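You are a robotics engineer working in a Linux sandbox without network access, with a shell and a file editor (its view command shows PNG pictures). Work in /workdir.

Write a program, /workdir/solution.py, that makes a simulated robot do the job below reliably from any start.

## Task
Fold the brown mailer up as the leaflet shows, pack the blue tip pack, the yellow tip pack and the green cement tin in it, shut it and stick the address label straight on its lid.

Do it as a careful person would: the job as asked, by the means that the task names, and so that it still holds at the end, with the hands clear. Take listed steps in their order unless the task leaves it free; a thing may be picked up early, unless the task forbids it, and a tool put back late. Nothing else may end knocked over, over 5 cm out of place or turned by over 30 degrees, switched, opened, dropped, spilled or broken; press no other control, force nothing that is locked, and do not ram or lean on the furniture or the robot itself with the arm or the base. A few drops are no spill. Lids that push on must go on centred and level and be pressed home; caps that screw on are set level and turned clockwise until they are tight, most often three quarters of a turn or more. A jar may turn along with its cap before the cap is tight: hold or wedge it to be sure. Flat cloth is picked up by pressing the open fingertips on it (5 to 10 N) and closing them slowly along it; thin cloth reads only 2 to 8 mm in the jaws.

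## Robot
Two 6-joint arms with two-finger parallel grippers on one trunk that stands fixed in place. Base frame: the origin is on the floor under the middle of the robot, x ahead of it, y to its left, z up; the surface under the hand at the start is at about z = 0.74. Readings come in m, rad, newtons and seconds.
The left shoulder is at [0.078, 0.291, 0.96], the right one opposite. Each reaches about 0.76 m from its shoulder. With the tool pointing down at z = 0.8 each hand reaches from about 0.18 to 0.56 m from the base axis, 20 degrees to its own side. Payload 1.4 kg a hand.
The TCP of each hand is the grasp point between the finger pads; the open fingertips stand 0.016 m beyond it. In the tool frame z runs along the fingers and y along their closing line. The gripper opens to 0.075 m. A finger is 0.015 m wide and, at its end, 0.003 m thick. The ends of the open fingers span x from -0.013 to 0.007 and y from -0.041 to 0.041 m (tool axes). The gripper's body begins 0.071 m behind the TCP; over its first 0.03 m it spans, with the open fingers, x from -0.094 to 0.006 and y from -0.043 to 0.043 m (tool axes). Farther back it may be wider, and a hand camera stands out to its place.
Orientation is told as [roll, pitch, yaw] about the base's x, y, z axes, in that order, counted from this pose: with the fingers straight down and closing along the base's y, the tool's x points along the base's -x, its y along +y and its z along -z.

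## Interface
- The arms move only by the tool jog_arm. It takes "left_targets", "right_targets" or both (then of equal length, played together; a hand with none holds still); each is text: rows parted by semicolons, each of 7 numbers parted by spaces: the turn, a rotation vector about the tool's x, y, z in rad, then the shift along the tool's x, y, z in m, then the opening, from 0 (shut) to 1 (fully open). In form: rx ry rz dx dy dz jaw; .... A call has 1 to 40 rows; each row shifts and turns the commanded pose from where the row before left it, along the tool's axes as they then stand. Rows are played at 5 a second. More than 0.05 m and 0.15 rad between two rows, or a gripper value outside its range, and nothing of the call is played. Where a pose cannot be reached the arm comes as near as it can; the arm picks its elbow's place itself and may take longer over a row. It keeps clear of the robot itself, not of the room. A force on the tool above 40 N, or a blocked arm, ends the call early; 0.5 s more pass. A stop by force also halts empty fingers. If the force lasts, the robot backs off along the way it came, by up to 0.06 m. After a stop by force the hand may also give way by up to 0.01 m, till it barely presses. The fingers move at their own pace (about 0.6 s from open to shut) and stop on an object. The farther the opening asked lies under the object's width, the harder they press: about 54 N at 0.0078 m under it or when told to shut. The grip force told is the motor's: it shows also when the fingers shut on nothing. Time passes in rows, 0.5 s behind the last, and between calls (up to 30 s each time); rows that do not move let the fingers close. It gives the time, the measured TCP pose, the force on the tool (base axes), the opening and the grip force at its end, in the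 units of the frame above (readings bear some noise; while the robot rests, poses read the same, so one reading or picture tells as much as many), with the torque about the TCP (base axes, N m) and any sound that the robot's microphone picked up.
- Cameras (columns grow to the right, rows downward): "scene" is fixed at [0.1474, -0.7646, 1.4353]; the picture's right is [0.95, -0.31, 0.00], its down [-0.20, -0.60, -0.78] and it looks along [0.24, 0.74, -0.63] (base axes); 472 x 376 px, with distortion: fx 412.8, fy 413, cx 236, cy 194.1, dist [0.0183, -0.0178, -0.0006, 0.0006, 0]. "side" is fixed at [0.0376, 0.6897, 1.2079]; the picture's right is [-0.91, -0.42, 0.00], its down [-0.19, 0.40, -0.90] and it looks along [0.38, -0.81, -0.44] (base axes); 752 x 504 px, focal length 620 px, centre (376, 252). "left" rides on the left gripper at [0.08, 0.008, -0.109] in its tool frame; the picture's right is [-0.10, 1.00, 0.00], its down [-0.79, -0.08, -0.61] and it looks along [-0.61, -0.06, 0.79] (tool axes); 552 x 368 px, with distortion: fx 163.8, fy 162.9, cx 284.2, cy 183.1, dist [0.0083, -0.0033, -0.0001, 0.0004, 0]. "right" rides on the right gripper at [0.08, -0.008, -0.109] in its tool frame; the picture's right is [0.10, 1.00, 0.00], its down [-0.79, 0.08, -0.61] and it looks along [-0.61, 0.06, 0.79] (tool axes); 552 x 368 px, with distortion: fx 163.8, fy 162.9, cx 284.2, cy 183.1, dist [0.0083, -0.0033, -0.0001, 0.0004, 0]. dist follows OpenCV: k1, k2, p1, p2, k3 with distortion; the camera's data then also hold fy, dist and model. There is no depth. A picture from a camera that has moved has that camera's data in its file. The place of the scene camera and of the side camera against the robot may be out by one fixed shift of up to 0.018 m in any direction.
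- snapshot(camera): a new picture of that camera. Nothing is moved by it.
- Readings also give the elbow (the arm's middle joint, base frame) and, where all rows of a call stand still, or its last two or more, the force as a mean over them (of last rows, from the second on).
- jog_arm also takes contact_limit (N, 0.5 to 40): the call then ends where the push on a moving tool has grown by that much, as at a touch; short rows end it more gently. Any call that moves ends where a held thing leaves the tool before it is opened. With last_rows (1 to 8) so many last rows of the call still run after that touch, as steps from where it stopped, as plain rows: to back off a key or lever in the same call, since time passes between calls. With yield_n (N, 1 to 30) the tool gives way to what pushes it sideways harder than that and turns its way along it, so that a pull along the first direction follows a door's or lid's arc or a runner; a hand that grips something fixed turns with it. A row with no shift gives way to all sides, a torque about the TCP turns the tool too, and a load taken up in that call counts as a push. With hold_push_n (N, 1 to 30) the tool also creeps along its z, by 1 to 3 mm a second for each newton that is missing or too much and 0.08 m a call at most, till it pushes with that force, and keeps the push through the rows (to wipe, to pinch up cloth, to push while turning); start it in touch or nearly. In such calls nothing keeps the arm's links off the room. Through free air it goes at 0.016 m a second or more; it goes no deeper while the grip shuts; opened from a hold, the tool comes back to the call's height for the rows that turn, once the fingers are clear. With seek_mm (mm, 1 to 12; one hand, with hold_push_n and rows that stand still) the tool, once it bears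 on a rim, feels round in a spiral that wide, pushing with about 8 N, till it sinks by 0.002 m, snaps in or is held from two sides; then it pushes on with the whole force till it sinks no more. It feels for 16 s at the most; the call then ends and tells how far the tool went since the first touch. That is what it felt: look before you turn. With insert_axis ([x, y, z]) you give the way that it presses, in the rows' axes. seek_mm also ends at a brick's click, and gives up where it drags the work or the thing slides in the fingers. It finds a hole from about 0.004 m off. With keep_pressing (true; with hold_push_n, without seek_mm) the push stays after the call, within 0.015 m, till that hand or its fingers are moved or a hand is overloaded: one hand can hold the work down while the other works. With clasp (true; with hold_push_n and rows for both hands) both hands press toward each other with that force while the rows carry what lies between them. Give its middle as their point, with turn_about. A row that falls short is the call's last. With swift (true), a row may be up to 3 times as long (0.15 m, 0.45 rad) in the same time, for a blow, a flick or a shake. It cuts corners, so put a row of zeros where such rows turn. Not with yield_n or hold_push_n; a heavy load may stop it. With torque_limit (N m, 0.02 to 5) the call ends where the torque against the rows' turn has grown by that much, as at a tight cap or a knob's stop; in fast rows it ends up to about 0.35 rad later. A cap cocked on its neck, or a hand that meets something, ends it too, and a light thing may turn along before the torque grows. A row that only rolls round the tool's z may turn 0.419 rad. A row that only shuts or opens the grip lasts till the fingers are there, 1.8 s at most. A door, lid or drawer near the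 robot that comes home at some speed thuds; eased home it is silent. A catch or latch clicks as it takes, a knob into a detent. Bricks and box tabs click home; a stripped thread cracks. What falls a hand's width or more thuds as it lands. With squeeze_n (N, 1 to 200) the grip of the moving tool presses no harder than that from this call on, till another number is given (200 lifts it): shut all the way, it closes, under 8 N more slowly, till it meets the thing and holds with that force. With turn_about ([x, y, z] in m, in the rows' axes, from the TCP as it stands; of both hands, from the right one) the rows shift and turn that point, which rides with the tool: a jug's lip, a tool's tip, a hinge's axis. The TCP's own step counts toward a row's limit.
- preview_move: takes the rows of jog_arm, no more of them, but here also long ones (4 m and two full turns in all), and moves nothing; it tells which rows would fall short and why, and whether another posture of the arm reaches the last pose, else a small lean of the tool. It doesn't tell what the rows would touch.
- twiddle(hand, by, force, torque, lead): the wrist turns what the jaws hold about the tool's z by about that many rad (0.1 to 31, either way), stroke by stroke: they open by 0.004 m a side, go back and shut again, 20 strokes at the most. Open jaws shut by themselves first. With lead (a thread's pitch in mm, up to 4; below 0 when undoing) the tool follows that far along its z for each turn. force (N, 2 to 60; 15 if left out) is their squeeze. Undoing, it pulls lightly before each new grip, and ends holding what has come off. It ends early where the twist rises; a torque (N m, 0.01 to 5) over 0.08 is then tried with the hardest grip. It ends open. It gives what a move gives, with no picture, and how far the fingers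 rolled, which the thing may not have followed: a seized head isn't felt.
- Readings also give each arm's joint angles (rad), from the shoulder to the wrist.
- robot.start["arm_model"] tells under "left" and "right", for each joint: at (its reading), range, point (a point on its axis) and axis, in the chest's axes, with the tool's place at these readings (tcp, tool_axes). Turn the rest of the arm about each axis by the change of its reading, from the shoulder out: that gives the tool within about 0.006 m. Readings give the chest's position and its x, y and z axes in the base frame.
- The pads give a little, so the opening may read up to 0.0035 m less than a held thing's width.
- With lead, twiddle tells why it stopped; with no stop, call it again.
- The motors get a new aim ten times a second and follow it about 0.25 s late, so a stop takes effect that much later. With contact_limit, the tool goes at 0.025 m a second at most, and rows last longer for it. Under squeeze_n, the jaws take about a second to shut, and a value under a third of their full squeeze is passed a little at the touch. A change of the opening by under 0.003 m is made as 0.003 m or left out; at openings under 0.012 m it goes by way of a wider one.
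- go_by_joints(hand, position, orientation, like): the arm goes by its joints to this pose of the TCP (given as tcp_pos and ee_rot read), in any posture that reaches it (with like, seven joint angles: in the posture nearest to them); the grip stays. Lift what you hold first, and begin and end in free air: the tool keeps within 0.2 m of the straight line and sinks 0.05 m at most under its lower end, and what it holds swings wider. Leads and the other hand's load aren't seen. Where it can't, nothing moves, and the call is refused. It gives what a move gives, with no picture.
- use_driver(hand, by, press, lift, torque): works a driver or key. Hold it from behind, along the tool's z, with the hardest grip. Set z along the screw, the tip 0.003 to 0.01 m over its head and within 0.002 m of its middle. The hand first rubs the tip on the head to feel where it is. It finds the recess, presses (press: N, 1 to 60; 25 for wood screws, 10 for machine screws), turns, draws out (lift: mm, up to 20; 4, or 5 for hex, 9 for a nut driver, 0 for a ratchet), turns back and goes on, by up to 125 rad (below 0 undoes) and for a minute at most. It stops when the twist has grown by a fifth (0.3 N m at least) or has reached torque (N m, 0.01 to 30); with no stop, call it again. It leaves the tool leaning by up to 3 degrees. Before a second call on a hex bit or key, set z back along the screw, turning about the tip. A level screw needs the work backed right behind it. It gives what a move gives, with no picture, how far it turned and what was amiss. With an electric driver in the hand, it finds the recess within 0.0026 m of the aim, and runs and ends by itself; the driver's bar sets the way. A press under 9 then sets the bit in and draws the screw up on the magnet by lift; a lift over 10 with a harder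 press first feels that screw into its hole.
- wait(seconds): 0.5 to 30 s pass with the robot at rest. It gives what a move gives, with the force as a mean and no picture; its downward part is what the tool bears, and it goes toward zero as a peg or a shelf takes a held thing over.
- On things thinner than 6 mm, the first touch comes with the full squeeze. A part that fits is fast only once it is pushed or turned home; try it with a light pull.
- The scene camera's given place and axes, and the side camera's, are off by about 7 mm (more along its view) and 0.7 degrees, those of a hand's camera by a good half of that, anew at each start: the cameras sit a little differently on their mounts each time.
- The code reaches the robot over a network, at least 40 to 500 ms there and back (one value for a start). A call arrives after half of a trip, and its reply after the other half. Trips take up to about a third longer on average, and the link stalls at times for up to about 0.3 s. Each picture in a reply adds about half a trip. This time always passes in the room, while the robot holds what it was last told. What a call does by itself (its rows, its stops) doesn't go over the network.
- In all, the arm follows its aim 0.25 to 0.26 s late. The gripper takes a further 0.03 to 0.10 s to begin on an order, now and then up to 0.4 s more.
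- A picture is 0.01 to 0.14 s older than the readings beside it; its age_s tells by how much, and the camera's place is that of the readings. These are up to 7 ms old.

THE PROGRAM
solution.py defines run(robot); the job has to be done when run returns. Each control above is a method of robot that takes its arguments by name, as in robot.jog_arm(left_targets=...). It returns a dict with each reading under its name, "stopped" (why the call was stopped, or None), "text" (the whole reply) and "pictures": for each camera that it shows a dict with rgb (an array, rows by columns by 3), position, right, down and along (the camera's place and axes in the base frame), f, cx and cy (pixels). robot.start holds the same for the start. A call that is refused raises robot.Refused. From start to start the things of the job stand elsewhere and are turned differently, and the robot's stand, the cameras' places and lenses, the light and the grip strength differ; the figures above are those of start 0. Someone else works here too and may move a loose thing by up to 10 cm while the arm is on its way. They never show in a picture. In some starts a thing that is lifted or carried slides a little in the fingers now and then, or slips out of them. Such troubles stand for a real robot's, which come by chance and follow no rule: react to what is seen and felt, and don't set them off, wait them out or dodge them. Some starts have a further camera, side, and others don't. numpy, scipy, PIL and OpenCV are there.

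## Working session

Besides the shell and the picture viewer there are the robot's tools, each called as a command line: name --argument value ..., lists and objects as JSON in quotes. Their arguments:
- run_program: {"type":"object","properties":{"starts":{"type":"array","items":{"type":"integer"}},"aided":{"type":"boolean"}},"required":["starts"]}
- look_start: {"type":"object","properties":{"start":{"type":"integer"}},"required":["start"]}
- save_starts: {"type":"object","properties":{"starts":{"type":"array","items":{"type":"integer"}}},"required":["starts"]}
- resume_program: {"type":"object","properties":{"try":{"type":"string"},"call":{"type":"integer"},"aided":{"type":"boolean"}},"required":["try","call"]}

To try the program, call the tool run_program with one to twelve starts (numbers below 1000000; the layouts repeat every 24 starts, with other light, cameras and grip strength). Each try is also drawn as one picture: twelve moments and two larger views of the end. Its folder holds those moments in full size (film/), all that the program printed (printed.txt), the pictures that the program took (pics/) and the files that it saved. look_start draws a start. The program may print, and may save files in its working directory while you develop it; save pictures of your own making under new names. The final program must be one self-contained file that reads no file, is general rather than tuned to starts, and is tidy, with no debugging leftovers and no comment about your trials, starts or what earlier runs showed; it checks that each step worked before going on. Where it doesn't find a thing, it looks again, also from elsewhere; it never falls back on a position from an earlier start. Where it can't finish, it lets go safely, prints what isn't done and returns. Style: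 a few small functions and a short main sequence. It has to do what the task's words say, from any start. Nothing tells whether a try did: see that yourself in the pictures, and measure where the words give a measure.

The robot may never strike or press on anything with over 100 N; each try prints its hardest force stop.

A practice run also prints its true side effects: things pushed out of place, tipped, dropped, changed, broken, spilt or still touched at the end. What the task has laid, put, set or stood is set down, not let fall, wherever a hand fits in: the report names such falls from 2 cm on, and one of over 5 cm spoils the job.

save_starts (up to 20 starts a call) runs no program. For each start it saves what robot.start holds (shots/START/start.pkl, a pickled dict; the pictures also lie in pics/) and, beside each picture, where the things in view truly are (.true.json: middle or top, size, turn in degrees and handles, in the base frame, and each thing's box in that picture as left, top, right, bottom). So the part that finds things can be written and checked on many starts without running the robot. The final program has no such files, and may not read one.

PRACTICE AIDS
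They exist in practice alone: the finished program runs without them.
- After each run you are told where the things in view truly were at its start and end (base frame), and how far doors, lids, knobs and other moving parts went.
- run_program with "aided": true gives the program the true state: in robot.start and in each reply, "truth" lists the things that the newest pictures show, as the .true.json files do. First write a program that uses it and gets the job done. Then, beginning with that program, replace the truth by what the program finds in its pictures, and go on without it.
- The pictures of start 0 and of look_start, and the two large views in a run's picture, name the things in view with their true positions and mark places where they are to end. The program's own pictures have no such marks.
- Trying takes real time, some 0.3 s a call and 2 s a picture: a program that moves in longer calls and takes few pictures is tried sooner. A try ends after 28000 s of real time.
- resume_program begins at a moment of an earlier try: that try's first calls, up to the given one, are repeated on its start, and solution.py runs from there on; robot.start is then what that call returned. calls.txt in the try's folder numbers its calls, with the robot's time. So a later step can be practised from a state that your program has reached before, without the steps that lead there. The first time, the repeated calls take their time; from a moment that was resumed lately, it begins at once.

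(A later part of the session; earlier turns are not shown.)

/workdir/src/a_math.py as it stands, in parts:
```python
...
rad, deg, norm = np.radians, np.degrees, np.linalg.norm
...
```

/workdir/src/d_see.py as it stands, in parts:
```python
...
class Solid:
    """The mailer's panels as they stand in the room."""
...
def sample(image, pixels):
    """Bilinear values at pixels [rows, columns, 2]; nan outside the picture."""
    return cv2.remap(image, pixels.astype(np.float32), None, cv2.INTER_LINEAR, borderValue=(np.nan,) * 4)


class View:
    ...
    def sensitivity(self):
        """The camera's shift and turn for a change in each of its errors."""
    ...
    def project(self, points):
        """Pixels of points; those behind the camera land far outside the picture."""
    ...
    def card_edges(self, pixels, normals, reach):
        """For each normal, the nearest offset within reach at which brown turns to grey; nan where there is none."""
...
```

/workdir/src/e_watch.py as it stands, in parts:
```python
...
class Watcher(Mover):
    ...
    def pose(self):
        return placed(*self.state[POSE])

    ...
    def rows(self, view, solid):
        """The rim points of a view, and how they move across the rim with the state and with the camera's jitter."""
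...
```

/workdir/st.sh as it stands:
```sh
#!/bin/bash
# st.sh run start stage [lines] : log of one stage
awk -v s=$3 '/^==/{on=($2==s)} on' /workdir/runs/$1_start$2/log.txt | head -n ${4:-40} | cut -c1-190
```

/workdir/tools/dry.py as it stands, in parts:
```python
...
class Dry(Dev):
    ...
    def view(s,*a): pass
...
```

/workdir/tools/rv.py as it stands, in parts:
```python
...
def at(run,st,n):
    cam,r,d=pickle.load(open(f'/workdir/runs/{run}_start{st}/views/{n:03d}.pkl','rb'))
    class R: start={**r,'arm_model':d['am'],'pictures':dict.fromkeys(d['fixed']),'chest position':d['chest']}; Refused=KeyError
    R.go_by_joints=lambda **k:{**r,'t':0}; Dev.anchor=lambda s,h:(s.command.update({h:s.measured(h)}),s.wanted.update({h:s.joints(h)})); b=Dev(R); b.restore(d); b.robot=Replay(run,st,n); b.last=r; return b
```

```bash
cd /workdir && cat src/h_fold.py src/z_main.py
```

```text
# ---------------------------------------------------------------- folding

BEHIND = .017
ON_BASE = [(abs(u) * 2, (u, v)) for u, v in product((-.06, -.03, 0, .03, .06), (-.02, .01, .04))]
ON_BACK = [(abs(u) * 2, (u, .1)) for u in (-.06, -.04, -.02, 0, .02, .04, .06)]
NEAR_FRONT = [(abs(u + .03) * 2, (u, v)) for u, v in product((-.07, -.05, -.03), (-.035, -.015))]
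NEAR_BACK = [(abs(u) * 2 + (v < .06) * .05, (u, v)) for u, v in product((-.07, -.05, -.03, 0, .03, .05, .07), (.035, .09))]
AROUND_BACK = [(abs(u) * 2 + .1, (u, v)) for u, v in product((-.06, -.04, .04, .06), (-.01, .15, .19))]
MIDDLE = [(abs(u) * 2 + abs(v) * 3, (u, v)) for u, v in product((-.06, -.03, 0, .03, .06), (0, .02))]


def pad_on(name, angles, along, flip, tilt, angle, lean, depth=0., jaw=.03):
    """The pad of the rear finger behind a flap's free edge, its tip reaching by depth past that edge."""
    hinge, axis, way, up = crease(name, angles, 0)
    out, face = crease(name, angles, angle)[2:]
    leaning = turn(-axis, lean)
    R = leaning @ turn(way, tilt) @ axes(-up, axis * flip)
    corner = TIP - .006 * U * np.sign(np.round(R[:, 0] @ leaning @ up, 3))
    down = -leaning @ up if face @ leaning @ up > 0 else -out
    edge = hinge + axis * along + out * PANELS[name].reach() - face * CARD / 2
    return Aim(edge + depth * down, R, jaw, point=corner, finger=np.sign(R[:, 1] @ way))


def pads_along(name, angles, alongs, fuss=1):
    """Places along a flap's edge and turns of the hand, with their costs."""
    return [(cost + fuss * abs(tilt) / 300, partial(pad_on, name, dict(angles), along, flip, tilt))
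            for (cost, along), flip, tilt in product(alongs, (1, -1), (0, -12, 12, -24, 24, -36, 36))]


def sweeping(pad, angle, lean=25):
    """A pad on the back of a flap that stands at this angle."""
    aim = pad(angle, np.interp(angle, [15, 60, 120, 165], [lean, 20, 5, 3]), .013)
    return aim.by(Z * max(.002 - aim.p[2], 0))


def pinch_on(name, point, inward, flip, slant, angles):
    """Shut fingertips at a point of a panel, given on the flat blank; they point inward, turned by slant."""
    R, t = fold(angles)[name]
    return Aim(R @ [*point, CARD / 2] + t, R @ turn(Z, slant) @ axes(inward, np.cross(Z, inward) * flip))


def swung(grip, angle, weight=6):
    """A grip on a back ear, given for the upright wall, with the wall at this angle; it presses the base down."""
    aim = grip.turned(PANELS['back'].hinge, U, angle - 90)
    moment = np.interp(angle, [0, 15, 35], [0, .36, .22])
    under = np.array([aim.p[0], PANELS['back'].hinge[1] - moment / weight, aim.p[2]])
    return aim.on(aim.R.T @ (under - aim.tcp)).but(force=-weight * Z)


class Folder(Placer):
    upright = False

    def pry(self, hand, name, alongs, spots, angle):
        """Lifts a flap off the table by the friction of a pad on its edge, until its crease takes a set."""
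        def at(pad, a):
            way, face = crease(name, flat, a)[2:]
            return pad(a, 5 - .3 * a, jaw=.045).but(force=(-way + .3 * face * min(1, a / 14)) * push)
        flat, push = {}, 6.5
        pads, out = pads_along(name, flat, alongs, 6), crease(name, flat, 0)[2]
        pad = pads[self.team(hand, [(cost, [at(pad, 0), at(pad, angle)]) for cost, pad in pads],
                             [{name: 0}, {name: angle}], flap(name), spots, 4 * out)][1]
        start = pad(0, 5, jaw=.045)
        self.approach(hand, start.by(out * .01 + Z * .03))
        self.move(**{hand: [start.by(out * .006 + Z * .004), start.by(out * .005, force=-3 * Z)]}, step=.01, push=1.5)
        floor = Z * self.felt(hand).p[2]
        self.trace('floor', hand)
        ramp = (.004, 1, 1.5), (.002, 2, 1), (0, 3, 1), (0, 3, 10), (0, push, 10)
        self.move(**{hand: [start.by(floor + out * d, force=-inward * out - down * Z) for d, inward, down in ramp]}, push=1.5, brace=True)
        self.trace('seated', hand)
        self.move(**{hand: [at(pad, a).by(floor) for a in steps(0, angle, 3)]}, step=.006, push=1.5, brace=True)
        self.trace('pried', hand)
        end = self.aim(hand).but(force=NONE)
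        self.move(**{hand: [end.by(out * .008), end.by(out * .03 + Z * .015)]}, brace=True)
        self.check(flap(name)[-1], .55 * (angle - 11), 9)

    def get_behind(self, hand, at, start, out):
        behind = at(start).by(out * BEHIND)
        self.approach(hand, behind.by(Z * .04))
        self.move(**{hand: [behind, at(start)]}, step=.01)

    def overbend(self, hand, name, alongs, spots, angle):
        """Pushes a flap that stands off the table over onto its neighbour, and lets it come back upright."""
        start, out = self.angles[name], crease(name, self.angles, 0)[2]
        pads, marks = pads_along(name, self.angles, alongs), np.linspace(start, angle, 6)
        at = partial(sweeping, pads[self.team(hand, [(cost, [sweeping(pad, a) for a in marks]) for cost, pad in pads],
                                              [{name: a} for a in marks], flap(name), spots, 3 * out)][1])
        self.get_behind(hand, at, start, out)
        self.follow(hand, at, steps(start, angle, 14), 14)
        self.trace('over', hand)
        self.move(**{hand: [at(a) for a in steps(angle, angle * .44, 10)]}, brace=True)
        self.move(**{hand: at(angle * .44).by(out * .005 + Z * .04)})
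        self.check(name, angle * .51, angle * .4)

    def start_front(self):
        """Gets a fingertip under the raised right front ear, lifts the front wall by the ear's root and sets the ear flat again."""
        def at(pad, a):
            out, face = crease('front', {}, a)[2:]
            return pad(a, np.interp(a, [35, 85], [30, 8]), .008).but(
                force=-out * np.interp(a, [35, 67], [5.5, 0]) + face * np.interp(a, [0, 14, 40], [0, 4, 2.5]))

        def pinched(pad, a):
            hinge, axis = crease(ear, {'front': 85})[:2]
            return pad(85, 5, .015, CARD).on(TIP).by(.011 * U, jaw=0).turned(hinge, axis, a)
        ear, start, pads = 'right front ear', self.angles['front'], pads_along('front', {}, [(0, -.104)], 20)
        options = [(cost, [at(pad, 5), at(pad, 50), pinched(pad, -30)]) for cost, pad in pads]
        pad = pads[self.team('right', options, [{}, {'front': 50}, {'front': 85}], ['front', ear], NEAR_FRONT, -4 * V)][1]
        if start > 9:
            self.get_behind('right', lambda a: at(pad, a).but(force=NONE), start, -V)
        else:
            entry = pad(0, 30).by([.022, -.002, 0])
            self.approach('right', entry.by(-V * .006 + Z * .033))
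            self.move(right=[entry.by(Z * h) for h in (.008, .004, .001)] + [entry.but(force=-2 * Z)], step=.01, push=1)
            self.trace('floor', 'right')
            floor = self.felt('right').p[2]
            entry = entry.by(Z * ((floor + .0005 if floor > -.001 else .0035) - entry.p[2]))    # The tip may be off the table's edge.
            self.move(right=[entry, entry.by(V * .009, force=2.5 * V), entry.by([-.021, .009, 0], force=[-3, 3.5, 1])],
                      step=.005, push=1, brace=True)
            self.trace('wedged', 'right')
        self.follow('right', partial(at, pad), [max(start, 5)] + [a for a in (12, 22, 35, 50, 67, 85) if a > start + 3], steer=0)
        self.move(right=[pinched(pad, 0).but(jaw=.02, force=2.5 * V), pinched(pad, 0).but(force=2 * V)], step=.006, squeeze=200, brace=True)
        self.grasped('right')
        eased = pinched(pad, -10)
        self.move(right=[eased, pinched(pad, -30), eased, eased.but(jaw=.04), eased.by(Z * .035, jaw=.04)])
        self.angles[ear] = 0
        self.check('front', 45, 15)

    def stand_front(self):
        ear = 'right front ear'
        self.settle()
        if self.angles['front'] < 9 and self.angles[ear] < 9:
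            self.pry('right', ear, [(0, -.012), (.05, 0)], NEAR_FRONT, 42)
        if self.angles['front'] < 9 or self.angles[ear] > 9:
            self.start_front()
        if self.angles['front'] < 60:
            self.overbend('right', 'front', [(abs(u) * 2, u) for u in (-.07, -.05, -.03, .03, .05, .07)], ON_BASE, 148)

    def turn_front_ear(self, hand):
        """Pinches an ear of the standing front wall and turns it in, far past square, so that it stays in."""
        def at(flip, slant, a):
            return pinch_on(ear, (SIDES[hand] * .128, -.111), V, flip, slant, {'front': self.angles['front'] + 5, ear: a})
        ear, far = hand + ' front ear', [(0, (-SIDES[hand] * u, v)) for u, v in ((.06, 0), (.06, .1), (.135, 0))]
        self.settle()
        start, wall = self.angles[ear], {'front': self.angles['front'] + 5}
        ways = list(product((1, -1), range(-30, 31, 10), (max(start, first) for first in (10, 22, 34))))
        options = [((abs(slant) + first) / 200, [at(flip, slant, a) for a in np.linspace(first, 157, 5)]) for flip, slant, first in ways]
        *way, first = ways[self.team(hand, options, [{**wall, ear: a} for a in np.linspace(start, 157, 5)], [ear, 'front'], far)]
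        at = partial(at, *way)
        astride = at(first).but(p=at((start + first) / 2).p, jaw=.045)
        self.approach(hand, astride.by(-astride.R[:, 2] * .04))
        self.move(**{hand: [astride, at(first)]}, step=.01, squeeze=200)
        self.grasped(hand)
        self.move(**{hand: [at(a) for a in steps(first, 157, 10)]})
        self.trace('turned', hand)
        free = at(85).but(jaw=.025)
        self.move(**{hand: [at(a) for a in steps(157, 85, 10)] + [free, free.by(-free.R[:, 2] * .04)]})
        self.check(ear, 82, 60)

    def stand_back_ear(self, hand):
        ear, alongs = hand + ' back ear', [(0, SIDES[hand] * .008)]
        self.settle()
        if self.angles[ear] < 9:
            self.pry(hand, ear, alongs, NEAR_BACK, 50)
        self.overbend(hand, ear, alongs, NEAR_BACK + AROUND_BACK, 176)

    def start_side(self, hand):
        """Raises an inner wall, pushes it upright, pinches it and lifts the outer wall by it."""
        def lifted(pad, a, upright=90):
            hinge = crease(top, {outer: a})[0]
            return pad(upright, 90 - upright, .018, CARD).on(TIP).by(hinge - PANELS[top].hinge, jaw=0)
        out, (outer, top, inner) = SIDES[hand] * U, flap(hand + ' outer')
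        self.settle()
        if self.angles[outer] > 20:
            return
        if self.angles[top] + self.angles[inner] < 9:
            self.pry(hand, top, [(0, 0), (.1, .025), (.1, -.025)], MIDDLE, 55)
        start, pads = self.angles[outer] + self.angles[top] + self.angles[inner], pads_along(top, {}, [(0, 0)], 3)
        ways = [(cost + (25 - lean) / 60, pad, partial(sweeping, pad, lean=lean)) for (cost, pad), lean in product(pads, (25, 17, 10))]
        options = [(cost, [at(start).by(out * BEHIND), lifted(pad, 0), lifted(pad, 88)]) for cost, pad, at in ways]
        states = [{}, {top: 90, inner: 0}, {outer: 88, top: 2, inner: 0}]
        pad, at = ways[self.team(hand, options, states, flap(outer), MIDDLE, 3 * out)][1:]
        self.get_behind(hand, at, start, out)
        self.follow(hand, at, steps(start, 88, 16))
        self.move(**{hand: [lifted(pad, 5).but(jaw=.015), lifted(pad, 5)]}, step=.01, squeeze=200, brace=True)
        self.grasped(hand)
        self.follow(hand, partial(lifted, pad), steps(5, 88, 14))
        end = lifted(pad, 50, 70)
        self.move(**{hand: [lifted(pad, 70, 80), end, end.but(jaw=.05), end.by(-end.R[:, 2] * .04, jaw=.05)]}, brace=True)
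        self.angles.update({top: 4, inner: 19})
        self.check(outer, 39, 20)

    def raise_back(self, hand, angle):
        """Pinches a standing back ear, takes the back wall over from the other hand and swings it up to an angle.
        The ear may turn a little in the pinch, so the hand looks and makes up for that."""
        def at(tilt, splay, a):
            grip = Aim([s * .095, .034, .036], leaning(90 - start + tilt))
            return swung(grip.turned([s * .095, .0563, 0], s * Z, np.interp(a - start, [0, 25], [ajar, splay])), a)
        s, ear, start = SIDES[hand], hand + ' back ear', self.angles['back']
        ajar, ways, marks = 90 - self.angles[ear], list(product(range(-15, 31, 5), (0, 8, 16, 22))), np.linspace(start, angle, 8)
        options = [((tilt + 2 * splay) / 200, [at(tilt, splay, a) for a in marks]) for tilt, splay in ways]
        way = ways[self.pick(hand, options, [{'back': a} for a in marks], [ear, 'back'])]
        self.pinch(hand, at(*way, start))
        if self.keeper:
            self.let_go(self.keeper, back=.04, up=.03)
            clear = [(2 * d, [self.aim(self.keeper).by(-V * d)]) for d in (.002, .015, .03, .045)]
            self.move(**{self.keeper: clear[self.pick(self.keeper, clear, [{'back': angle + 4}], [])][1]})
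        self.keeper = hand
        self.move(**{hand: [at(*way, a) for a in steps(start, angle, 4)]})
        self.trace('swung', hand)
        self.angles.update({'back': angle, ear: 90 - way[1] * .8})
        self.look(OTHER[hand], 'scene', spans={'back': (angle - 20, angle)})
        if self.angles['back'] < angle - 3:
            self.move(**{hand: [at(*way, a) for a in steps(angle, min(2 * angle - 1 - self.angles['back'], angle + 10), 4)]})
            self.trace('swung', hand)
            self.angles['back'] = angle

    def draw_walls(self, clamp):
        """The left hand draws the front wall upright with one fingertip on its ear, and sets the other tip on the back ear."""
        def edge(wall, point, angle):
            R, t = fold({**self.angles, wall: angle})[f'left {wall} ear']
            return R @ [*point, CARD / 2] + t

        def at(lean, a, share=0., weight=4):
            span = edge('back', (-.122, .1256), 88) - front(88)
            x, y = turn(span, -lean) @ unit(np.cross(span, -Z)), unit(span)
            return Aim(front(a) + share * span, np.c_[x, y, np.cross(x, y)], norm(span) - CARD, -weight * Z,
                       TIP + V * norm(span) * (share - .5))
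        front, start, leans = partial(edge, 'front', (-.139, -.1168)), self.angles['front'], (0, 6, 12, 18)
        options = [(lean / 100, [at(lean, a) for a in (start, 88)]) for lean in leans]
        at = partial(at, leans[self.pick('left', options, [{}, {'front': 88}], ['front', 'left front ear', 'left back ear'], clamp)])
        self.touch_down('left', at(start), push=2)
        self.trace('on', 'left')
        self.move(left=[at(a).but(force=V * .7 - 4 * Z) for a in steps(start, 88, 3)] + [at(88, .75, 12)], push=3)
        self.trace('both', 'left')
        if norm(self.felt('left').p - self.aim('left').p) > .008:
            raise Failed('the fingertips have missed the ears')
        self.angles.update(back=88, front=88)

    def stand_walls(self):
        """Brings front and back wall upright, and keeps them so by pinching both right ears where their ends meet.
        One hand holds on all the while, or the lid's weight would tip the mailer over."""
        clamp = Aim([.097, .003, .028], leaning(31))
        if not self.keeper:
            self.settle()
            self.park('right')
        if self.angles['back'] < (75 if self.keeper == 'right' else 0 if self.keeper else 30):
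            self.raise_back('left', max(self.angles['back'] + 3, 45))
        if self.keeper != 'right':
            self.raise_back('right', 88)
        self.draw_walls(clamp)
        self.keeper, slack = 'left', self.aim('right').on(TIP).but(force=NONE)
        self.move(right=[slack, slack.but(jaw=.03), clamp.but(jaw=.03), clamp], step=.012, squeeze=200)
        self.grasped('right')
        self.keeper = 'right'
        self.move(right=clamp.but(force=-13 * Z))
        self.let_go('left', self.goal['left'].jaw + .004)
        self.angles.update(dict.fromkeys(['right front ear', 'right back ear'], 89))
        self.look('left', *self.fixed, spans={'front': (60, 95), 'back': (40, 95)})
        if min(self.angles['front'], self.angles['back']) < 82 - 4 * self.attempt:
            raise Failed('the walls are not held upright')
        self.upright = True

    def roll(self, hand):
        """Pushes a side flap up and over the ears, squeezes its inner wall against the outer one and presses it home."""
        def state(a):
            outer = min(a - bent, 90)
            top = np.interp(a - outer, [0, 90, 180], [0, 25, 70])
            return dict(zip(parts, (outer, top, a - outer - top)))

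        def at(v, tilt, a):
            R, t = fold(state(a))[parts[2]]
            point = R @ [s * np.interp(a, [75, 110], [.234, .226]), palm(v, tilt).on(TIP).p[1], -np.interp(a, [150, 200], [.003, 0])] + t
            lean = np.interp(a, [60, 110, 190, 245], [35, 25, 20, 0])
            hand_axes = turn(s * V, lean) @ leaning(tilt)
            jaw = (np.interp(a, [166, 182, 200], [.12, .1, .098]) - s * point[0]) / np.cos(rad(lean))
            jaw = np.interp(a, [65, 115], [0, OPEN]) if a < 180 else jaw
            inward = -s * U * np.interp(a, [170, 190, 230, 250], [0, 1.5, 1.5, 0])
            return Aim(point, hand_axes, np.clip(jaw, 0, OPEN), inward, finger=-s * np.sign(hand_axes[0, 1]))

        def palm(v, tilt):
            return Aim([s * .095, v, .077], leaning(tilt), .013, point=PALM)
        s, parts, ears = SIDES[hand], flap(hand + ' outer'), [hand + ' front ear', hand + ' back ear']
        bent = self.angles[parts[1]] + self.angles[parts[2]]
        start, ways = self.angles[parts[0]] + bent, list(product((-.034, -.038), (33, 37)))
        marks = np.linspace(start, 265, 8)
        options = [(tilt / 15 - 100 * v, [at(v, tilt, a) for a in marks] + [palm(v, tilt)]) for v, tilt in ways]
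        way = ways[self.pick(hand, options, [state(a) for a in (*marks, 265)], parts + ears)]
        at = partial(at, *way)
        self.get_behind(hand, at, start, s * U)
        self.steady(OTHER[hand])
        self.angles.update(state(150))
        try:
            self.follow(hand, at, [a for a in steps(start, 180, 17) if start < 175] + [194, 208, 222, 236, 250], 20)
            self.move(**{hand: self.aim(hand).on(TIP).but(jaw=0, force=NONE)}, squeeze=200)
            self.grasped(hand, .005, .016)
            self.latch(hand, palm(*way).by(U * (self.felt(hand).p[0] - s * .095)))
        except Failed:
            reached = min(range(60, 251, 10), key=lambda a: norm(at(a).tcp - self.felt(hand).tcp))
            self.move(**{hand: [at(a) for a in steps(reached, min(reached, 120), 15)]})
            raise
        self.locked.update(dict.fromkeys(parts + ears + ['front', 'back'], 89.6))
        self.angles.update(self.locked)

    def latch(self, hand, home):
        """Presses a rolled wall down with the palm while the fingers let it go and squeeze it in turn, till its tabs click."""
        light, firm, clicks = home.but(force=-9 * Z), home.but(force=V * 2 - 33 * Z), self.clicks
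        prying = firm.turned(home.p, -SIDES[hand] * V, 7).but(force=firm.force)
        self.move(**{hand: [self.aim(hand).but(jaw=home.jaw), home.by(Z * .008), home.by(Z * .003), light]}, step=.005, push=5)
        for squeeze in 7, 25, 15, 25, 200, 7, 25:
            shut = [light] + [light.but(jaw=0)] * 6 + [firm.but(jaw=0)] * 2
            try:
                for way in shut, [prying.but(jaw=0)] + [prying.but(jaw=.017)] * 3:
                    self.move(**{hand: way}, push=4, squeeze=squeeze)
                    self.trace('press', hand)
                if self.clicks == clicks:
                    self.move(**{hand: [firm.but(jaw=.035)] * 2}, push=4)
                    self.trace('press', hand)
            except Failed:
                self.move(**{OTHER[hand]: self.aim(OTHER[hand]).but(force=-13 * Z)})
                if norm(self.felt(hand).on(PALM).p - home.p) > .04:
                    raise
            if self.clicks > clicks:
                return self.move(**{hand: home.but(force=-13 * Z, jaw=0)}, squeeze=30)
        raise Failed(f'the {hand} wall has not clicked home')

    def keeps(self, hand):
        """Whether a hand that is to keep the mailer in shape still has card between its fingers."""
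        return self.keeper == hand and .0008 < self.width(hand) < .016

    def close_side(self, hand):
        """Rolls a side wall in while the other hand holds the mailer down, and takes over from that hand."""
        self.move(**{OTHER[hand]: self.aim(OTHER[hand]).but(force=-13 * Z)})
        if self.locked:
            self.look(hand, 'scene', spans={hand + ' outer': (20, 70)})
        self.roll(hand)
        self.keeper = hand
        self.let_go(OTHER[hand], back=.08)

    def close_first_side(self):
        if self.keeper == 'right' and not self.keeps('right'):
            self.keeper, self.upright = None, False
        if not self.upright:
            self.stand_walls()
        if not self.locked:
            self.close_side('left')

    def close_last_side(self):
        if 'right outer' not in self.locked:
            if not self.keeps('left'):
                self.keeper = None
                self.pinch('left', self.holds('left')[0][1], high=.016)
                self.keeper = 'left'
            self.close_side('right')
        self.keeper = None
        self.let_go('right', back=.08)


# ---------------------------------------------------------------- the job

def fold_up(bot):
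    bot.persist(bot.calibrate)
    bot.persist(bot.survey)
    bot.persist(bot.lay_out)
    bot.persist(bot.stand_front, 'front', 'right front ear', tries=6)
    for hand in 'right', 'left':
        bot.persist(partial(bot.turn_front_ear, hand), hand + ' front ear')
    for hand in 'left', 'right':
        bot.persist(partial(bot.stand_back_ear, hand), hand + ' back ear')
    for hand in 'right', 'left':
        bot.persist(partial(bot.start_side, hand), hand + ' outer', hand + ' inner')
    bot.persist(partial(bot.lay_out, 8))
    bot.persist(bot.close_first_side, 'back', 'front', *flap('left outer'))
    bot.persist(bot.close_last_side, *flap('right outer'))


def shut(bot):
    bot.persist(bot.bend_right_wing, 'right wing')
    bot.persist(bot.shut_lid, 'lid', 'tuck', 'left wing')


def label(bot):
    bot.persist(bot.present_lid)
    bot.persist(bot.stick_label)
    bot.persist(bot.press_label)
    bot.persist(bot.inspect, tries=3)


def run(robot):
    bot = Labeller(robot)
    job = [('fold the mailer', fold_up), ('pack it', Packer.pack_all), ('shut it', shut), ('label it', label)]
    try:
        while job:
            job[0][1](bot)
            job.pop(0)
    except (Failed, robot.Refused) as trouble:
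        print(f'Not done, as {trouble}:', ', '.join(name for name, _ in job))
    bot.put_back()
```

```bash
cd /workdir && cat src/j_shut.py; cat tools/rv.py; ./st.sh 140 132 17 60
```

```text
# ---------------------------------------------------------------- shutting

TUCKED = 125    # Bent any farther, the tuck flap no longer springs against the front wall hard enough to keep the lid down.


class Shutter(Packer):
    def hold_tuck(self, hand):
        """Pinches the tuck flap from the side and presses the mailer down by it. Gives the aims that turn the flap, and how far."""
        def at(slant, a):
            aim = pinch_on('tuck', (s * .057, .272), -s * U, -s, s * slant, {**self.angles, 'tuck': a})
            return aim.on(TIP - .018 * aim.R.T @ crease('tuck', self.angles, a)[2]).but(force=V * a / 60 - 8 * Z)
        s, start = SIDES[hand], self.angles['tuck']
        beside, ways = s * .05 * U, list(product(range(20, 71, 10), (84, 76, 68) if hand == 'right' else [start]))
        options = [(abs(slant - 45) / 300 - end / 25, [at(slant, start).by(beside)] + [at(slant, a) for a in np.linspace(start, end, 4)])
                   for slant, end in ways]
        slant, end = ways[self.pick(hand, options, [{'tuck': a} for a in (start, *np.linspace(start, ways[0][1], 4))], ['tuck'])]
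        self.pinch(hand, at(slant, start), way=beside)
        self.move(**{hand: at(slant, start)})
        return [at(slant, a) for a in steps(start, end, 8)], end

    def bend_wing(self, hand, angle=165):
        """Sweeps a wing forward and over, so that it stays square to the lid."""
        def at(pad, a):
            return pad(a, np.interp(a, [0, 60], [60, 38]), .015)
        name = hand + ' wing'
        start, (out, up) = self.angles[name], crease(name, self.angles, 0)[2:]
        pads, marks = pads_along(name, self.angles, [(0, SIDES[hand] * -.008)]), np.linspace(start, angle, 6)
        at = partial(at, pads[self.pick(hand, [(cost, [at(pad, a) for a in marks]) for cost, pad in pads],
                                        [{name: a} for a in marks], [name, 'lid'])][1])
        behind = at(start).by(-crease(name, self.angles)[3] * .008)
        self.approach(hand, behind.by(out * .045))
        self.move(**{hand: [behind, at(start)]}, step=.012)
        self.follow(hand, at, steps(start, angle, 22), 12)
        self.trace('over', hand)
        self.move(**{hand: [at(a) for a in steps(angle, 85, 10)] + [at(85).by(out * .008 + up * .04)]})
        self.check(name, 86, 70)

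    def bend_right_wing(self):
        self.home = MIDWAY
        self.settle(.01)
        self.park('right')
        self.look('left', 'scene', spans={'lid': (-5, 20)})
        self.hold_tuck('left')
        self.bend_wing('right')
        self.let_go('left')

    def turn_tuck(self):
        """The right hand holds the tuck flap while the left wing is bent, then turns it forward and keeps it so."""
        way, angle = self.hold_tuck('right')
        if self.angles['left wing'] < 70:
            self.bend_wing('left')
        self.move(right=way)
        self.trace('turned', 'right')
        self.angles['lid'] += 3
        self.check('tuck', angle - 3, 56, lid=(-5, 25))

    def corner(self, lid, tuck):
        """Where the near fingertip bears on the tuck flap, the lid's front corner, and where the far tip bears on the lid."""
        crest, _, way, inside = crease('tuck', {**self.angles, 'lid': lid}, tuck)
        along, under = crease('lid', self.angles, lid)[2:]
        return crest + way * .035 - inside * CARD / 2, crest - under * CARD / 2, crest - along * .027 - under * CARD / 2

    def forked(self, u, swing, lid, tuck, play=.008):
        """The near fingertip on the tuck flap, and the far finger behind the lid."""
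        near, *behind = self.corner(lid, tuck)
        R = turn(U, max(lid, 22)) @ turn(V, swing) @ axes(-Z, U * np.sign(u))
        far = np.sign(R[1, 1])
        span = ((behind - near) @ R[:, 1] * far).max() + play
        return Aim(near + u * U, R, span, -Z * np.interp(tuck, [50, 100], [0, 5]), finger=-far)

    def shut_lid(self):
        """Shuts the lid, or presses it home if its flap is already tucked in, and sees that it stays so."""
        self.settle()
        self.park('right')
        if self.angles['lid'] < 60:
            self.tuck_in()
        else:
            self.press_home()
        self.leave('left')
        self.locked.pop('lid', None)
        self.angles.update(lid=90, tuck=89)
        self.look('left', *self.fixed, spans={'lid': (30, 75)})
        if self.angles['lid'] < 76:
            raise Failed('the lid has not stayed shut')
        self.locked.update(dict.fromkeys(flap('lid'), 90))
        self.angles.update(self.locked)

    def press_home(self):
        stands = self.stands('left', [(0, (-.045, -.02))], height=LID)
        self.touch_down('left', stands[self.pick('left', stands, [{'lid': 90}], ['lid'])][1][0].but(force=-15 * Z), push=3)

    def tuck_in(self):
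        """Folds the tuck flap in between two fingers, and swings the lid down until the flap is behind the front wall."""
        if self.angles['tuck'] < 56:
            self.turn_tuck()
        lid, tuck = self.angles['lid'], self.angles['tuck']
        leant, held = max(lid, 4), max(lid, 22)
        marks = [(lid, tuck), (leant, 90), (leant, 112), (held, TUCKED, 0), (68, TUCKED, 0)]
        ways = list(product((-.02, -.04, -.055), (0, -12, -24, -36)))
        options = [(abs(swing) / 200, [self.forked(u, swing, *m) for m in marks]) for u, swing in ways]
        aside = self.aim('right').by(U * .15 * self.goal['right'].force.any())
        way = ways[self.pick('left', options, [{'lid': m[0], 'tuck': m[1]} for m in marks], ['lid', 'tuck'], aside)]
        at = partial(self.forked, *way)
        self.approach('left', at(lid, tuck, .014).by(turn(U, lid) @ [0, .004, .03]))
        self.move(left=[at(lid, tuck, .014).by(Z * .006, force=NONE), at(lid, tuck, .012).but(force=-2 * Z)], step=.008)
        self.trace('landed', 'left')
        if self.goal['right'].force.any():
            self.let_go('right', .014, .08)
            self.park('right')
        self.follow('left', partial(at, leant), steps(tuck, 112, 22))
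        self.move(left=[at(max(lid, 12), 118, .004), at(held, TUCKED, 0)], step=.01, squeeze=200)
        self.angles.update(lid=held, tuck=TUCKED)
        self.trace('sandwich', 'left')
        hinge, grip = crease('lid', self.angles)[0], self.felt('left')
        self.move(left=[grip.turned(hinge, U, a - held).but(force=-Z * np.interp(a, [26, 45], [6, 3])) for a in steps(held, 68, 6)], step=.01)
        self.trace('swung', 'left')
        self.press_lid(way[0], turn(U, -22) @ at(0, 0).R)

    def press_lid(self, u, upright):
        """Lets the tuck flap spring against the front wall, and pushes the lid home with the far finger."""
        def at(lid, tilt, jaw, force=4):
            return Aim(self.corner(lid, 0)[2] + u * U, turn(U, tilt) @ upright, jaw, -force * Z, finger=np.sign(upright[1, 1]))

        def easing(tuck):
            near, _, far = self.corner(68, tuck)
            return at(68, deg(np.arctan2((far - near)[2], (far - near)[1])), norm(far - near) if tuck > 120 else .036)
        self.move(left=[easing(a) for a in (TUCKED, 110)] + [at(68, 14, .038)], step=.01)
        self.trace('upright', 'left')
        self.move(left=at(68, 14, .07))
        self.trace('opened', 'left')
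        self.move(left=[at(a, 14, .07, 5) for a in steps(68, 90, 4)], step=.004)
        self.move(left=[at(90, 14, .07, 15)] * 2, push=3)
        self.trace('closed', 'left')
import sys,pickle,glob,json,time,os,io
for f in sorted(glob.glob('/workdir/src/[a-z]_*.py'))+['/workdir/tools/dev.py']: exec(compile(open(f).read(),f,'exec'))
src=open('/workdir/tools/load.py').read(); exec(src[src.index('def draw'):])
LOG[0]=sys.stdout
class Replay:
    Refused=KeyError
    def __init__(s,run,st,n): s.dir=f'/workdir/runs/{run}_start{st}/views/'; s.n=n-1; s.truth=s.old={}
    def snapshot(s,camera):
        while True:
            s.n+=1; cam,r,d=pickle.load(open(s.dir+'%03d.pkl'%s.n,'rb'))
            if cam==camera: break
        p=r['pictures'][cam]; s.truth.update({t['name']:t for t in r.get('truth',[])}); return {'pictures':{cam:{**p,'rgb':cv2.imdecode(p['rgb'],1)}}}
def at(run,st,n):
    cam,r,d=pickle.load(open(f'/workdir/runs/{run}_start{st}/views/{n:03d}.pkl','rb'))
    class R: start={**r,'arm_model':d['am'],'pictures':dict.fromkeys(d['fixed']),'chest position':d['chest']}; Refused=KeyError
    R.go_by_joints=lambda **k:{**r,'t':0}; Dev.anchor=lambda s,h:(s.command.update({h:s.measured(h)}),s.wanted.update({h:s.joints(h)})); b=Dev(R); b.restore(d); b.robot=Replay(run,st,n); b.last=r; return b
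== 17 bend_right_wing call 625 t 913.4
  look 627 ls q0.93 n239 [391 -12] -90.1 err[1 0] -0.1 
  pair 3 0 0.11 [205 231 21 182] 0.56 [228 123 173 253] [289]
  look 629 l q0.87 n123 [389 -14] -90.6 err[-1 -2] -0.6 
  pinch 630 l [-58 59 219] d[-1 0 2] F[1 1 -1] w2.1 | [406 -17 741] -91 tilt0 
  pair 3 0 0.27 [92 73 17 146] 0.12 [205 235 -4 177] [74]
  look 637 rsS q0.46 n209 [391 -12] -90.7 err[1 -1] 0.2 
  follow 165 r [40 40 132] d[0 -6 -6] F[-1 1 0] w29.9 | [405 -16 742] -91 tilt0 rw163
  over 647 r [40 40 132] d[0 -6 -6] F[-1 1 0] w29.9 | [405 -16 742] -91 tilt0 rw163
  look 656 lrsS q0.48 n217 [390 -11] -91.1 err[1 -1] -0.2 rw14(86)
  FAILED 656 the right wing has not stayed up
  astray 658 l [-77 61 236] d[-5 1 -10] F[1 0 1] w2.1 | [429 7 766] -91 tilt10 LI-6 rw86 TU-5
  anchor 660 left [1 3 -7] 1.2
  astray 661 l [-287 -90 242] d[23 6 12] F[-4 1 -6] w2.3 | [464 292 824] -172 tilt58 LI25 rw85 TU-14
  anchor 663 left [0 -8 3] 1.2
  look 673 lrsS q0.01 n308 [390 -11] -91.1 err[-60 -313] 81.8 TILT 59 LI-1(24) TU1(-14) rw14(85)
  look 681 lrsS q0.01 n318 [390 -11] -91.1 err[-60 -313] 81.8 TILT 59 LI-1(24) TU1(-14) rw14(85)
  look 686 lsS q0.04 n471 [390 -11] -91.1 err[-60 -313] 81.8 TILT 59 LI-1(24) TU1(-14) rw14(85)
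  FAILED 686 the mailer is not to be made out
  look 694 lrsS q0.01 n303 [390 -11] -91.1 err[-60 -313] 81.8 TILT 59 LI-1(24) TU1(-14) rw14(85)
  look 702 lrsS q0.01 n391 [390 -11] -91.1 err[-60 -313] 81.8 TILT 59 LI-1(24) TU1(-14) rw14(85)
  look 707 lsS q0.03 n516 [390 -11] -91.1 err[-60 -313] 81.8 TILT 59 LI-1(24) TU1(-14) rw14(85)
  FAILED 707 the mailer is not to be made out
  look 715 lrsS q0.01 n381 [390 -11] -91.1 err[-60 -313] 81.8 TILT 59 LI-1(24) TU1(-14) rw14(85)
  look 723 lrsS q0.01 n293 [390 -11] -91.1 err[-60 -313] 81.8 TILT 59 LI-1(24) TU1(-14) rw14(85)
  look 728 lsS q0.05 n510 [390 -11] -91.1 err[-60 -313] 81.8 TILT 59 LI-1(24) TU1(-14) rw14(85)
  FAILED 728 the mailer is not to be made out
GAVE UP
```

```bash
cd /workdir && cat tools/dev.py | head -120; ls runs/140_start132/views | sed -n '/63[0-9]\|65[0-9]/p' | tr '\n' ' '; grep ' look ' runs/140_start132/log.txt | awk '{print $2,$3,$4,$5}' | tr '\n' ';'
```

```text
import os, pickle, re, time
np.set_printoptions(precision=2,suppress=True,linewidth=200)
def mm(v): return '['+' '.join('%d'%x for x in np.round(np.array(v)*1e3))+']'
def pname(n):
    n=n[13:]
    return {'front wall':'front','back wall':'back'}.get(n) or n.replace(' wall top',' top').replace(' wall','').replace('lid wing','wing').replace('tuck flap','tuck').replace('lid tuck','tuck')
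def angles_of(T):
    A={pname(n):t['now'] for n,t in T.items() if 'now' in t}; m=T.get('brown mailer')
    for n,t in T.items():
        w=pname(n).split()
        if m and len(w)==3 and w[2]=='ear' and w[1] not in A and abs(t['axis'][2])>.3:
            a=np.array(t['axis'])*np.sign(t['axis'][2]); A[w[1]]=deg(np.arctan2(a[2],a@turn(Z,m['yaw'])@V*(1 if w[1]=='back' else -1)))
    return A
def short(n): return ''.join(w[0] for w in n.split()) if ' ' in n else n[:2].upper()
def notes(r): return ' // '.join(l for l in r['text'].split('\n') if l and not l.startswith(('t:','left_','right_','chest','left joints','right joints','stops so far')))
LOG=[None]
def say(*a):
    if LOG[0] is None: LOG[0]=open('log.txt','a',buffering=1)
    print(*a,file=LOG[0])
class Count:
    def __init__(s,r,n): s.r=r; s.n=n; s.start=r.start; s.Refused=r.Refused; s.truth=s.old={}
    def __getattr__(s,name):
        def f(**k):
            s.n+=1
            try: r=getattr(s.r,name)(**k)
            except s.Refused as e: say('  REFUSED',s.n,name,str(e)[:150]); raise
            if name=='go_by_joints': say('  anchor',s.n,k['hand'],mm(np.array(r[k['hand']+'_tcp_pos'])-k['position']),round(r['t']-s.bot.last['t'],1))
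            if name=='snapshot':
                s.truth.update({t['name']:t for t in r.get('truth',[])})
                os.makedirs('views',exist_ok=True); pic=r['pictures'][k['camera']]
                pickle.dump((k['camera'],{**s.bot.last,**r,'pictures':{k['camera']:{**pic,'rgb':cv2.imencode('.png',pic['rgb'])[1]}}},s.bot.dump()),open('views/%03d.pkl'%s.n,'wb'))
            else:
                s.old=s.truth or s.old; s.truth={}
                if notes(r): say('  NOTE',s.n,notes(r)[:160])
            return r
        return f
class Done(Exception): pass
class Dev(Labeller):
    sill=.3; first=last=ck=None; off=np.zeros(3); n_edges=0; shown={}; stage=0; dry=False
    def __init__(s,robot):
        start=robot.start; s.robot=Count(robot,0); s.robot.bot=s; s.skip=0
        if s.ck:
            d=pickle.load(open(s.ck,'rb')); d=d[2] if type(d) is tuple else d; s.robot.start={**start,'arm_model':d['am'],'pictures':dict.fromkeys(d['fixed']),'chest position':d['chest']}
        s.asleep=bool(s.ck); Labeller.__init__(s,s.robot); s.asleep=False; s.am=s.robot.start['arm_model']; s.chest=s.robot.start['chest position']
        if s.ck: s.restore(d); s.skip=s.stage+1; s.stage=0
    def anchor(s,h):
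        if not s.asleep: return Labeller.anchor(s,h)
        s.command[h],s.wanted[h]=s.measured(h),s.joints(h)
    def dump(s):
        d={k:v for k,v in vars(s).items() if k not in('robot','arms','goal','things','last','skip','loads','watching','asleep')}
        return deepcopy(dict(d,goal={h:vars(g) for h,g in s.goal.items()},things={n:tuple(b) for n,b in s.things.items()},load=s.arms['left'].load,n=s.robot.n,rload=s.arms['right'].load,held={h:(vars(l.grip),*l[1:]) for h,l in s.loads.items()}))
    def restore(s,d):
        d=deepcopy(d); s.state[:]=d.pop('state'); s.robot.n=d.pop('n'); s.arms['left'].load=d.pop('load'); s.arms['right'].load=d.pop('rload',np.zeros((0,4))); s.loads={h:Load(Aim(**l[0]),*l[1:]) for h,l in d.pop('held',{}).items()}; s.goal={h:Aim(**g) for h,g in d.pop('goal').items()}; s.things={n:Block(*b) for n,b in d.pop('things').items()}; vars(s).update(d); s.command={h:(*c[:2],s.goal[h].jaw) for h,c in s.command.items()}
    def persist(s,step,*a,**k):
        s.stage+=1
        if s.stage<s.skip: return
        name=getattr(step,'__name__',None) or step.func.__name__+' '+str(step.args[0])
        say('==',s.stage,name,'call',s.robot.n,'t',s.last['t'])
        def logged():
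            try: return step()
            except Failed as e: say('  FAILED',s.robot.n,e); raise
        Labeller.persist(s,logged,*a,**{**k,**({'tries':s.tries} if s.tries else {})})
        if not s.dry: pickle.dump(s.dump(),open('ck%d.pkl'%s.stage,'wb'))
        if s.stage==s.stop: raise Done
    def pack_all(s):
        if s.skip<=14: return Labeller.pack_all(s)
        for u,floor in (.034, CARD), (-.034, CARD), (0, .021):
            waiting=sorted([n for n in ITEMS if n in s.things] or ITEMS,key=lambda n:n in s.things and s.stage+1>=s.skip and (s.best_grip(n) is None,s.things[n].centre[0]))
            s.persist(partial(s.pack,waiting[0],u,floor),tries=5)
    def glance(s,kind):
        if not s.peek or s.fine and s.stage not in s.fine: return ''
        s.robot.truth={}; os.makedirs('peek',exist_ok=True); os.makedirs('views',exist_ok=True)
        for c in s.fixed[::-1][:s.peek]:
            s.robot.n+=1; r=s.robot.r.snapshot(camera=c); p=r['pictures'][c]; s.robot.truth.update({t['name']:t for t in r.get('truth',[])})
            v=View(c,p,s.state[SLOTS[c]]); x,y=v.project(s.pose[1]+Z*.08).astype(int); k=int(.19*v.f/norm(v.position-s.pose[1]))
            cv2.imwrite('peek/%03d_%s.png'%(s.robot.n,kind),cv2.resize(cv2.getRectSubPix(p['rgb'][...,::-1].copy(),(2*k,2*k),(int(x),int(y))),(360,360),interpolation=cv2.INTER_CUBIC))
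        if kind!='step': pickle.dump((None,None,s.dump()),open('views/%03d.pkl'%s.robot.n,'wb'))
        T=s.robot.truth; m=T.get('brown mailer'); A=angles_of(T)
        return '| '+(m and '%s %.0f tilt%g '%(mm(m['centre']),m['yaw'],m['tilt']) or '')+' '.join('%s%.0f'%(short(n),a) for n,a in sorted(A.items()) if n not in s.locked and abs(a)>2.5 and (s.stage not in(12,13) or n[:4]!=('righ' if s.stage==12 else 'left') or 'ear' in n))
    def snap(s,kind,cams=('right',),h='right',thing=LABEL):
        os.makedirs('peek',exist_ok=True); os.makedirs('views',exist_ok=True); T={}
        for c in cams:
            s.robot.n+=1; r=s.robot.r.snapshot(camera=c); p=r['pictures'][c]; T.update({t['name']:t for t in r.get('truth',[])})
            pickle.dump((c,{**s.last,**r,'pictures':{c:{**p,'rgb':cv2.imencode('.png',p['rgb'])[1]}}},s.dump()),open('views/%03d.pkl'%s.robot.n,'wb'))
            v=View(c,p,s.state[SLOTS[c]],*((s.arms[c],s.joints(c)) if c in HANDS else ())); w=s.felt(h).on(TIP).moved(*s.pose).p; x,y=v.project(w).astype(int); k=int(.085*v.f/norm(v.position-w))
            cv2.imwrite('peek/%03d_%s.png'%(s.robot.n,kind),cv2.resize(cv2.getRectSubPix(p['rgb'][...,::-1].copy(),(2*k,2*k),(int(x),int(y))),(360,360),interpolation=cv2.INTER_CUBIC))
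        t=T.get(thing); say('  snap',s.robot.n,kind,s.tell(h),t and '| %s %.0f tilt%s'%(mm(t['centre']),t['yaw'],t.get('tilt')))
    def tell(s,h):
        f=s.felt(h); return '%s %s d%s F%s w%.1f'%(h[0],mm(f.p),mm(f.p-s.aim(h).p),mm(f.force/1e3),s.width(h)*1e3)
    def follow(s,hand,at,marks,*a,**k):
        try: Labeller.follow(s,hand,at,marks,*a,**k)
        finally: say('  follow',round(marks[-1]),s.tell(hand),s.glance('follow'))
    def trace(s,kind,*a):
        T=s.robot.old if kind=='look' and len(a[0])>8 else s.robot.truth
        if kind=='count': s.n_edges=a[0]
        elif kind=='step':
            if s.stage in s.steps: say('   step',round(a[1]),s.tell(a[0]),s.tell(OTHER[a[0]]),s.glance('step'))
        elif kind=='travel':
            if a[2].max()>.7 or a[3][:,3:5].min()<0: say('  travel',a[0][0],'%.1f'%a[2].max(),'qtscogl'[a[2].argmax()],*(mm(x[3:5]) for x in (a[3][0],a[3].min(0),a[3][-1])))
        elif kind=='pair':
            gap=min(gap_between(a[0].true,a[1].true).min(),gap_between(a[0].told,a[1].told).min()) if a[0] is not a[1] else .099
            say('  pair',a[0].index,a[1].index,'%.2f'%a[0].margins[0],mm(a[0].margins[1:]),'%.2f'%a[1].margins[0],mm(a[1].margins[1:]),mm([gap]))
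        elif kind=='look':
            m=T.get('brown mailer'); A=angles_of(T); e=''
            if m:
                d=s.state[POSE]-[*m['centre'][:2],m['yaw']]
                if len(a[0])>8: s.off=d; say('  offsets',*(deg(s.arms[h].error[:6]).round(1) for h in HANDS),d)
                d=d-s.off; e='err%s %.1f'%(mm(d[:2]),d[2])+(' TILT %g'%m['tilt'] if m['tilt'] else '')
            say('  look',s.robot.n,''.join(v.name[0] if v.name!='side' else 'S' for v in a[0][:5]),'q%.2f n%d'%(a[1],s.n_edges),mm(s.state[48:50]),'%.1f'%s.state[50],e,
                ' '.join('%s%.0f'%(short(n),s.angles[n])+('(%.0f)'%A[n] if n in A else '') for n in CREASES if n not in s.locked and (abs(s.angles[n]-s.shown.get(n,0))>2.5 or abs(A.get(n,s.angles[n])-s.angles[n])>3.5 and n[-3:] not in('top','ner'))))
            s.shown={n:s.angles[n] if abs(s.angles[n]-s.shown.get(n,0))>2.5 else s.shown.get(n,0) for n in CREASES}
        elif kind=='found':
            b,t=s.things[a[0]],T.get(a[0]); say('  found',short(a[0]),'%.2f'%s.score,mm(b.centre[:2]),'%.0f'%b.yaw,*(['err',mm((b.centre-t['centre'])[:2]-s.off[:2]),'%.1f'%((b.yaw-t['yaw']-s.off[2]+90)%180-90)] if t else []))
        elif kind=='snap':
            if s.peek: s.snap(a[0],('right',) if a[0] in('lifted','held','up') else s.fixed[-1:])
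        elif kind=='spot': s.score=a[1]
        elif kind=='plan': say('  plan',*('%.3f,%.3f,%.0f'%tuple(p) for p in a[0]),*map(short,a[1]))
        elif isinstance(a[0],str) and a[0] in HANDS: say('  '+kind,s.robot.n,s.tell(a[0]),s.glance(kind))
631.pkl 634.pkl 635.pkl 636.pkl 637.pkl 650.pkl 651.pkl 652.pkl 653.pkl 654.pkl 655.pkl 656.pkl 659.pkl 41 lrsSl q0.92 n3977;55 l q0.98 n141;58 r q0.98 n95;66 lrs q0.98 n430;69 l q0.90 n137;72 r q0.97 n154;79 lrs q0.69 n453;82 l q0.99 n155;85 r q0.95 n141;98 lrsS q0.86 n1115;102 lrsS q0.84 n1119;113 l q0.99 n188;116 r q0.86 n143;128 lrsS q0.94 n1118;132 lrsS q0.92 n1117;145 l q0.99 n187;148 r q0.91 n136;161 lrsS q0.92 n1113;165 lrsS q0.92 n1117;176 l q0.98 n193;179 r q0.95 n133;192 lrs q0.98 n488;195 l q0.89 n132;198 r q0.77 n108;216 lrsS q0.64 n682;225 lrsS q0.76 n1134;229 lrsS q0.86 n1139;240 l q0.99 n155;243 r q0.90 n167;251 lrs q0.95 n530;253 l q1.00 n154;259 rsS q0.72 n583;267 lrs q0.73 n500;269 l q0.93 n130;272 r q1.00 n120;278 lrs q0.96 n526;284 rsS q0.76 n568;287 l q1.00 n147;293 lrs q0.80 n469;299 rsS q0.75 n631;302 l q0.99 n106;309 lrs q0.76 n396;311 l q1.00 n114;327 lrs q0.78 n413;331 l q0.95 n133;334 r q0.98 n107;341 lrs q0.91 n372;344 l q0.97 n207;347 r q0.84 n111;364 lrs q0.96 n383;368 l q0.94 n97;374 rsS q0.71 n443;385 lrsS q0.73 n568;390 rsS q0.58 n441;410 lrsS q0.81 n1018;414 lrsS q0.72 n1021;425 r q0.85 n149;428 l q0.99 n121;435 lrs q0.93 n380;437 l q0.96 n161;454 lrs q0.90 n470;458 r q0.84 n135;463 rs q0.88 n347;466 l q0.96 n119;475 rsS q0.58 n498;477 r q0.90 n90;485 ls q0.82 n171;487 l q0.98 n190;498 lsS q0.90 n395;501 l q0.91 n129;532 rs q0.76 n271;534 r q0.73 n164;571 l q0.96 n159;573 l q0.92 n186;579 l q0.93 n98;595 l q0.96 n194;597 l q0.94 n171;603 l q0.93 n94;616 l q0.98 n196;618 l q0.96 n199;624 l q0.93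 n94;627 ls q0.93 n239;629 l q0.87 n123;637 rsS q0.46 n209;656 lrsS q0.48 n217;673 lrsS q0.01 n308;681 lrsS q0.01 n318;686 lsS q0.04 n471;694 lrsS q0.01 n303;702 lrsS q0.01 n391;707 lsS q0.03 n516;715 lrsS q0.01 n381;723 lrsS q0.01 n293;728 lsS q0.05 n510;
```

```bash
cd /workdir && cat > /tmp/q.py <<'E'
exec(open('/workdir/tools/rv.py').read())
import sys
run,st,n=sys.argv[1],sys.argv[2],int(sys.argv[3]); names=sys.argv[4].split(',')
b=at(run,st,n)
exec(sys.argv[5] if len(sys.argv)>5 else '')
views=[b.view(c) for c in names]
tiles=[]
for v in views:
    solid=Solid(b.pose,b.angles)
    v.errors=v.sensitivity()
    pixels,normals,zoom,_,_=b.rows(v,solid)
    g=v.card_edges(pixels,normals,np.full(len(pixels),6.)) if len(pixels) else np.zeros(0)
    ins=sample(v.brown,(pixels-normals*5)[None])[0] if len(pixels) else [0]; out=sample(v.brown,(pixels+normals*5)[None])[0] if len(pixels) else [0]
    print(v.name,len(pixels),'found %.2f'%np.isfinite(g).mean(),'inside',np.nanpercentile(ins,[10,50,90]).round(3),'outside',np.nanpercentile(out,[10,50,90]).round(3))
    im=np.clip(v.rgb*1.3,0,255).astype(np.uint8)[...,::-1].copy(); br=cv2.applyColorMap(np.clip(v.brown/.25*255,0,255).astype(np.uint8),cv2.COLORMAP_JET)
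    for p,x in zip(pixels,g): cv2.circle(im,tuple(p.round().astype(int)),1,(0,255,0) if np.isfinite(x) else (0,0,255),-1)
    c=v.project(b.pose[1]+Z*.09).astype(int); k=min(int(.2*v.f/norm(v.position-b.pose[1]-Z*.09)),200)
    tiles.append(np.vstack([cv2.resize(cv2.getRectSubPix(i,(2*k,2*k),(int(c[0]),int(c[1]))),(380,380),interpolation=cv2.INTER_CUBIC) for i in (im,br)]))
cv2.imwrite('v/m.png',np.hstack(tiles))
E
python3 /tmp/q.py 140 132 653 left,right,scene,side "b.angles['right wing']=86"
```

```text
left 77 found 0.86 inside [0.16 0.18 0.34] outside [-0.01 -0.    0.  ]
right 181 found 0.00 inside [0.26 0.29 0.35] outside [0.1  0.12 0.13]
scene 120 found 0.80 inside [0.17 0.18 0.29] outside [-0.01 -0.    0.  ]
side 141 found 0.95 inside [0.14 0.16 0.2 ] outside [-0.15  0.    0.01]
```

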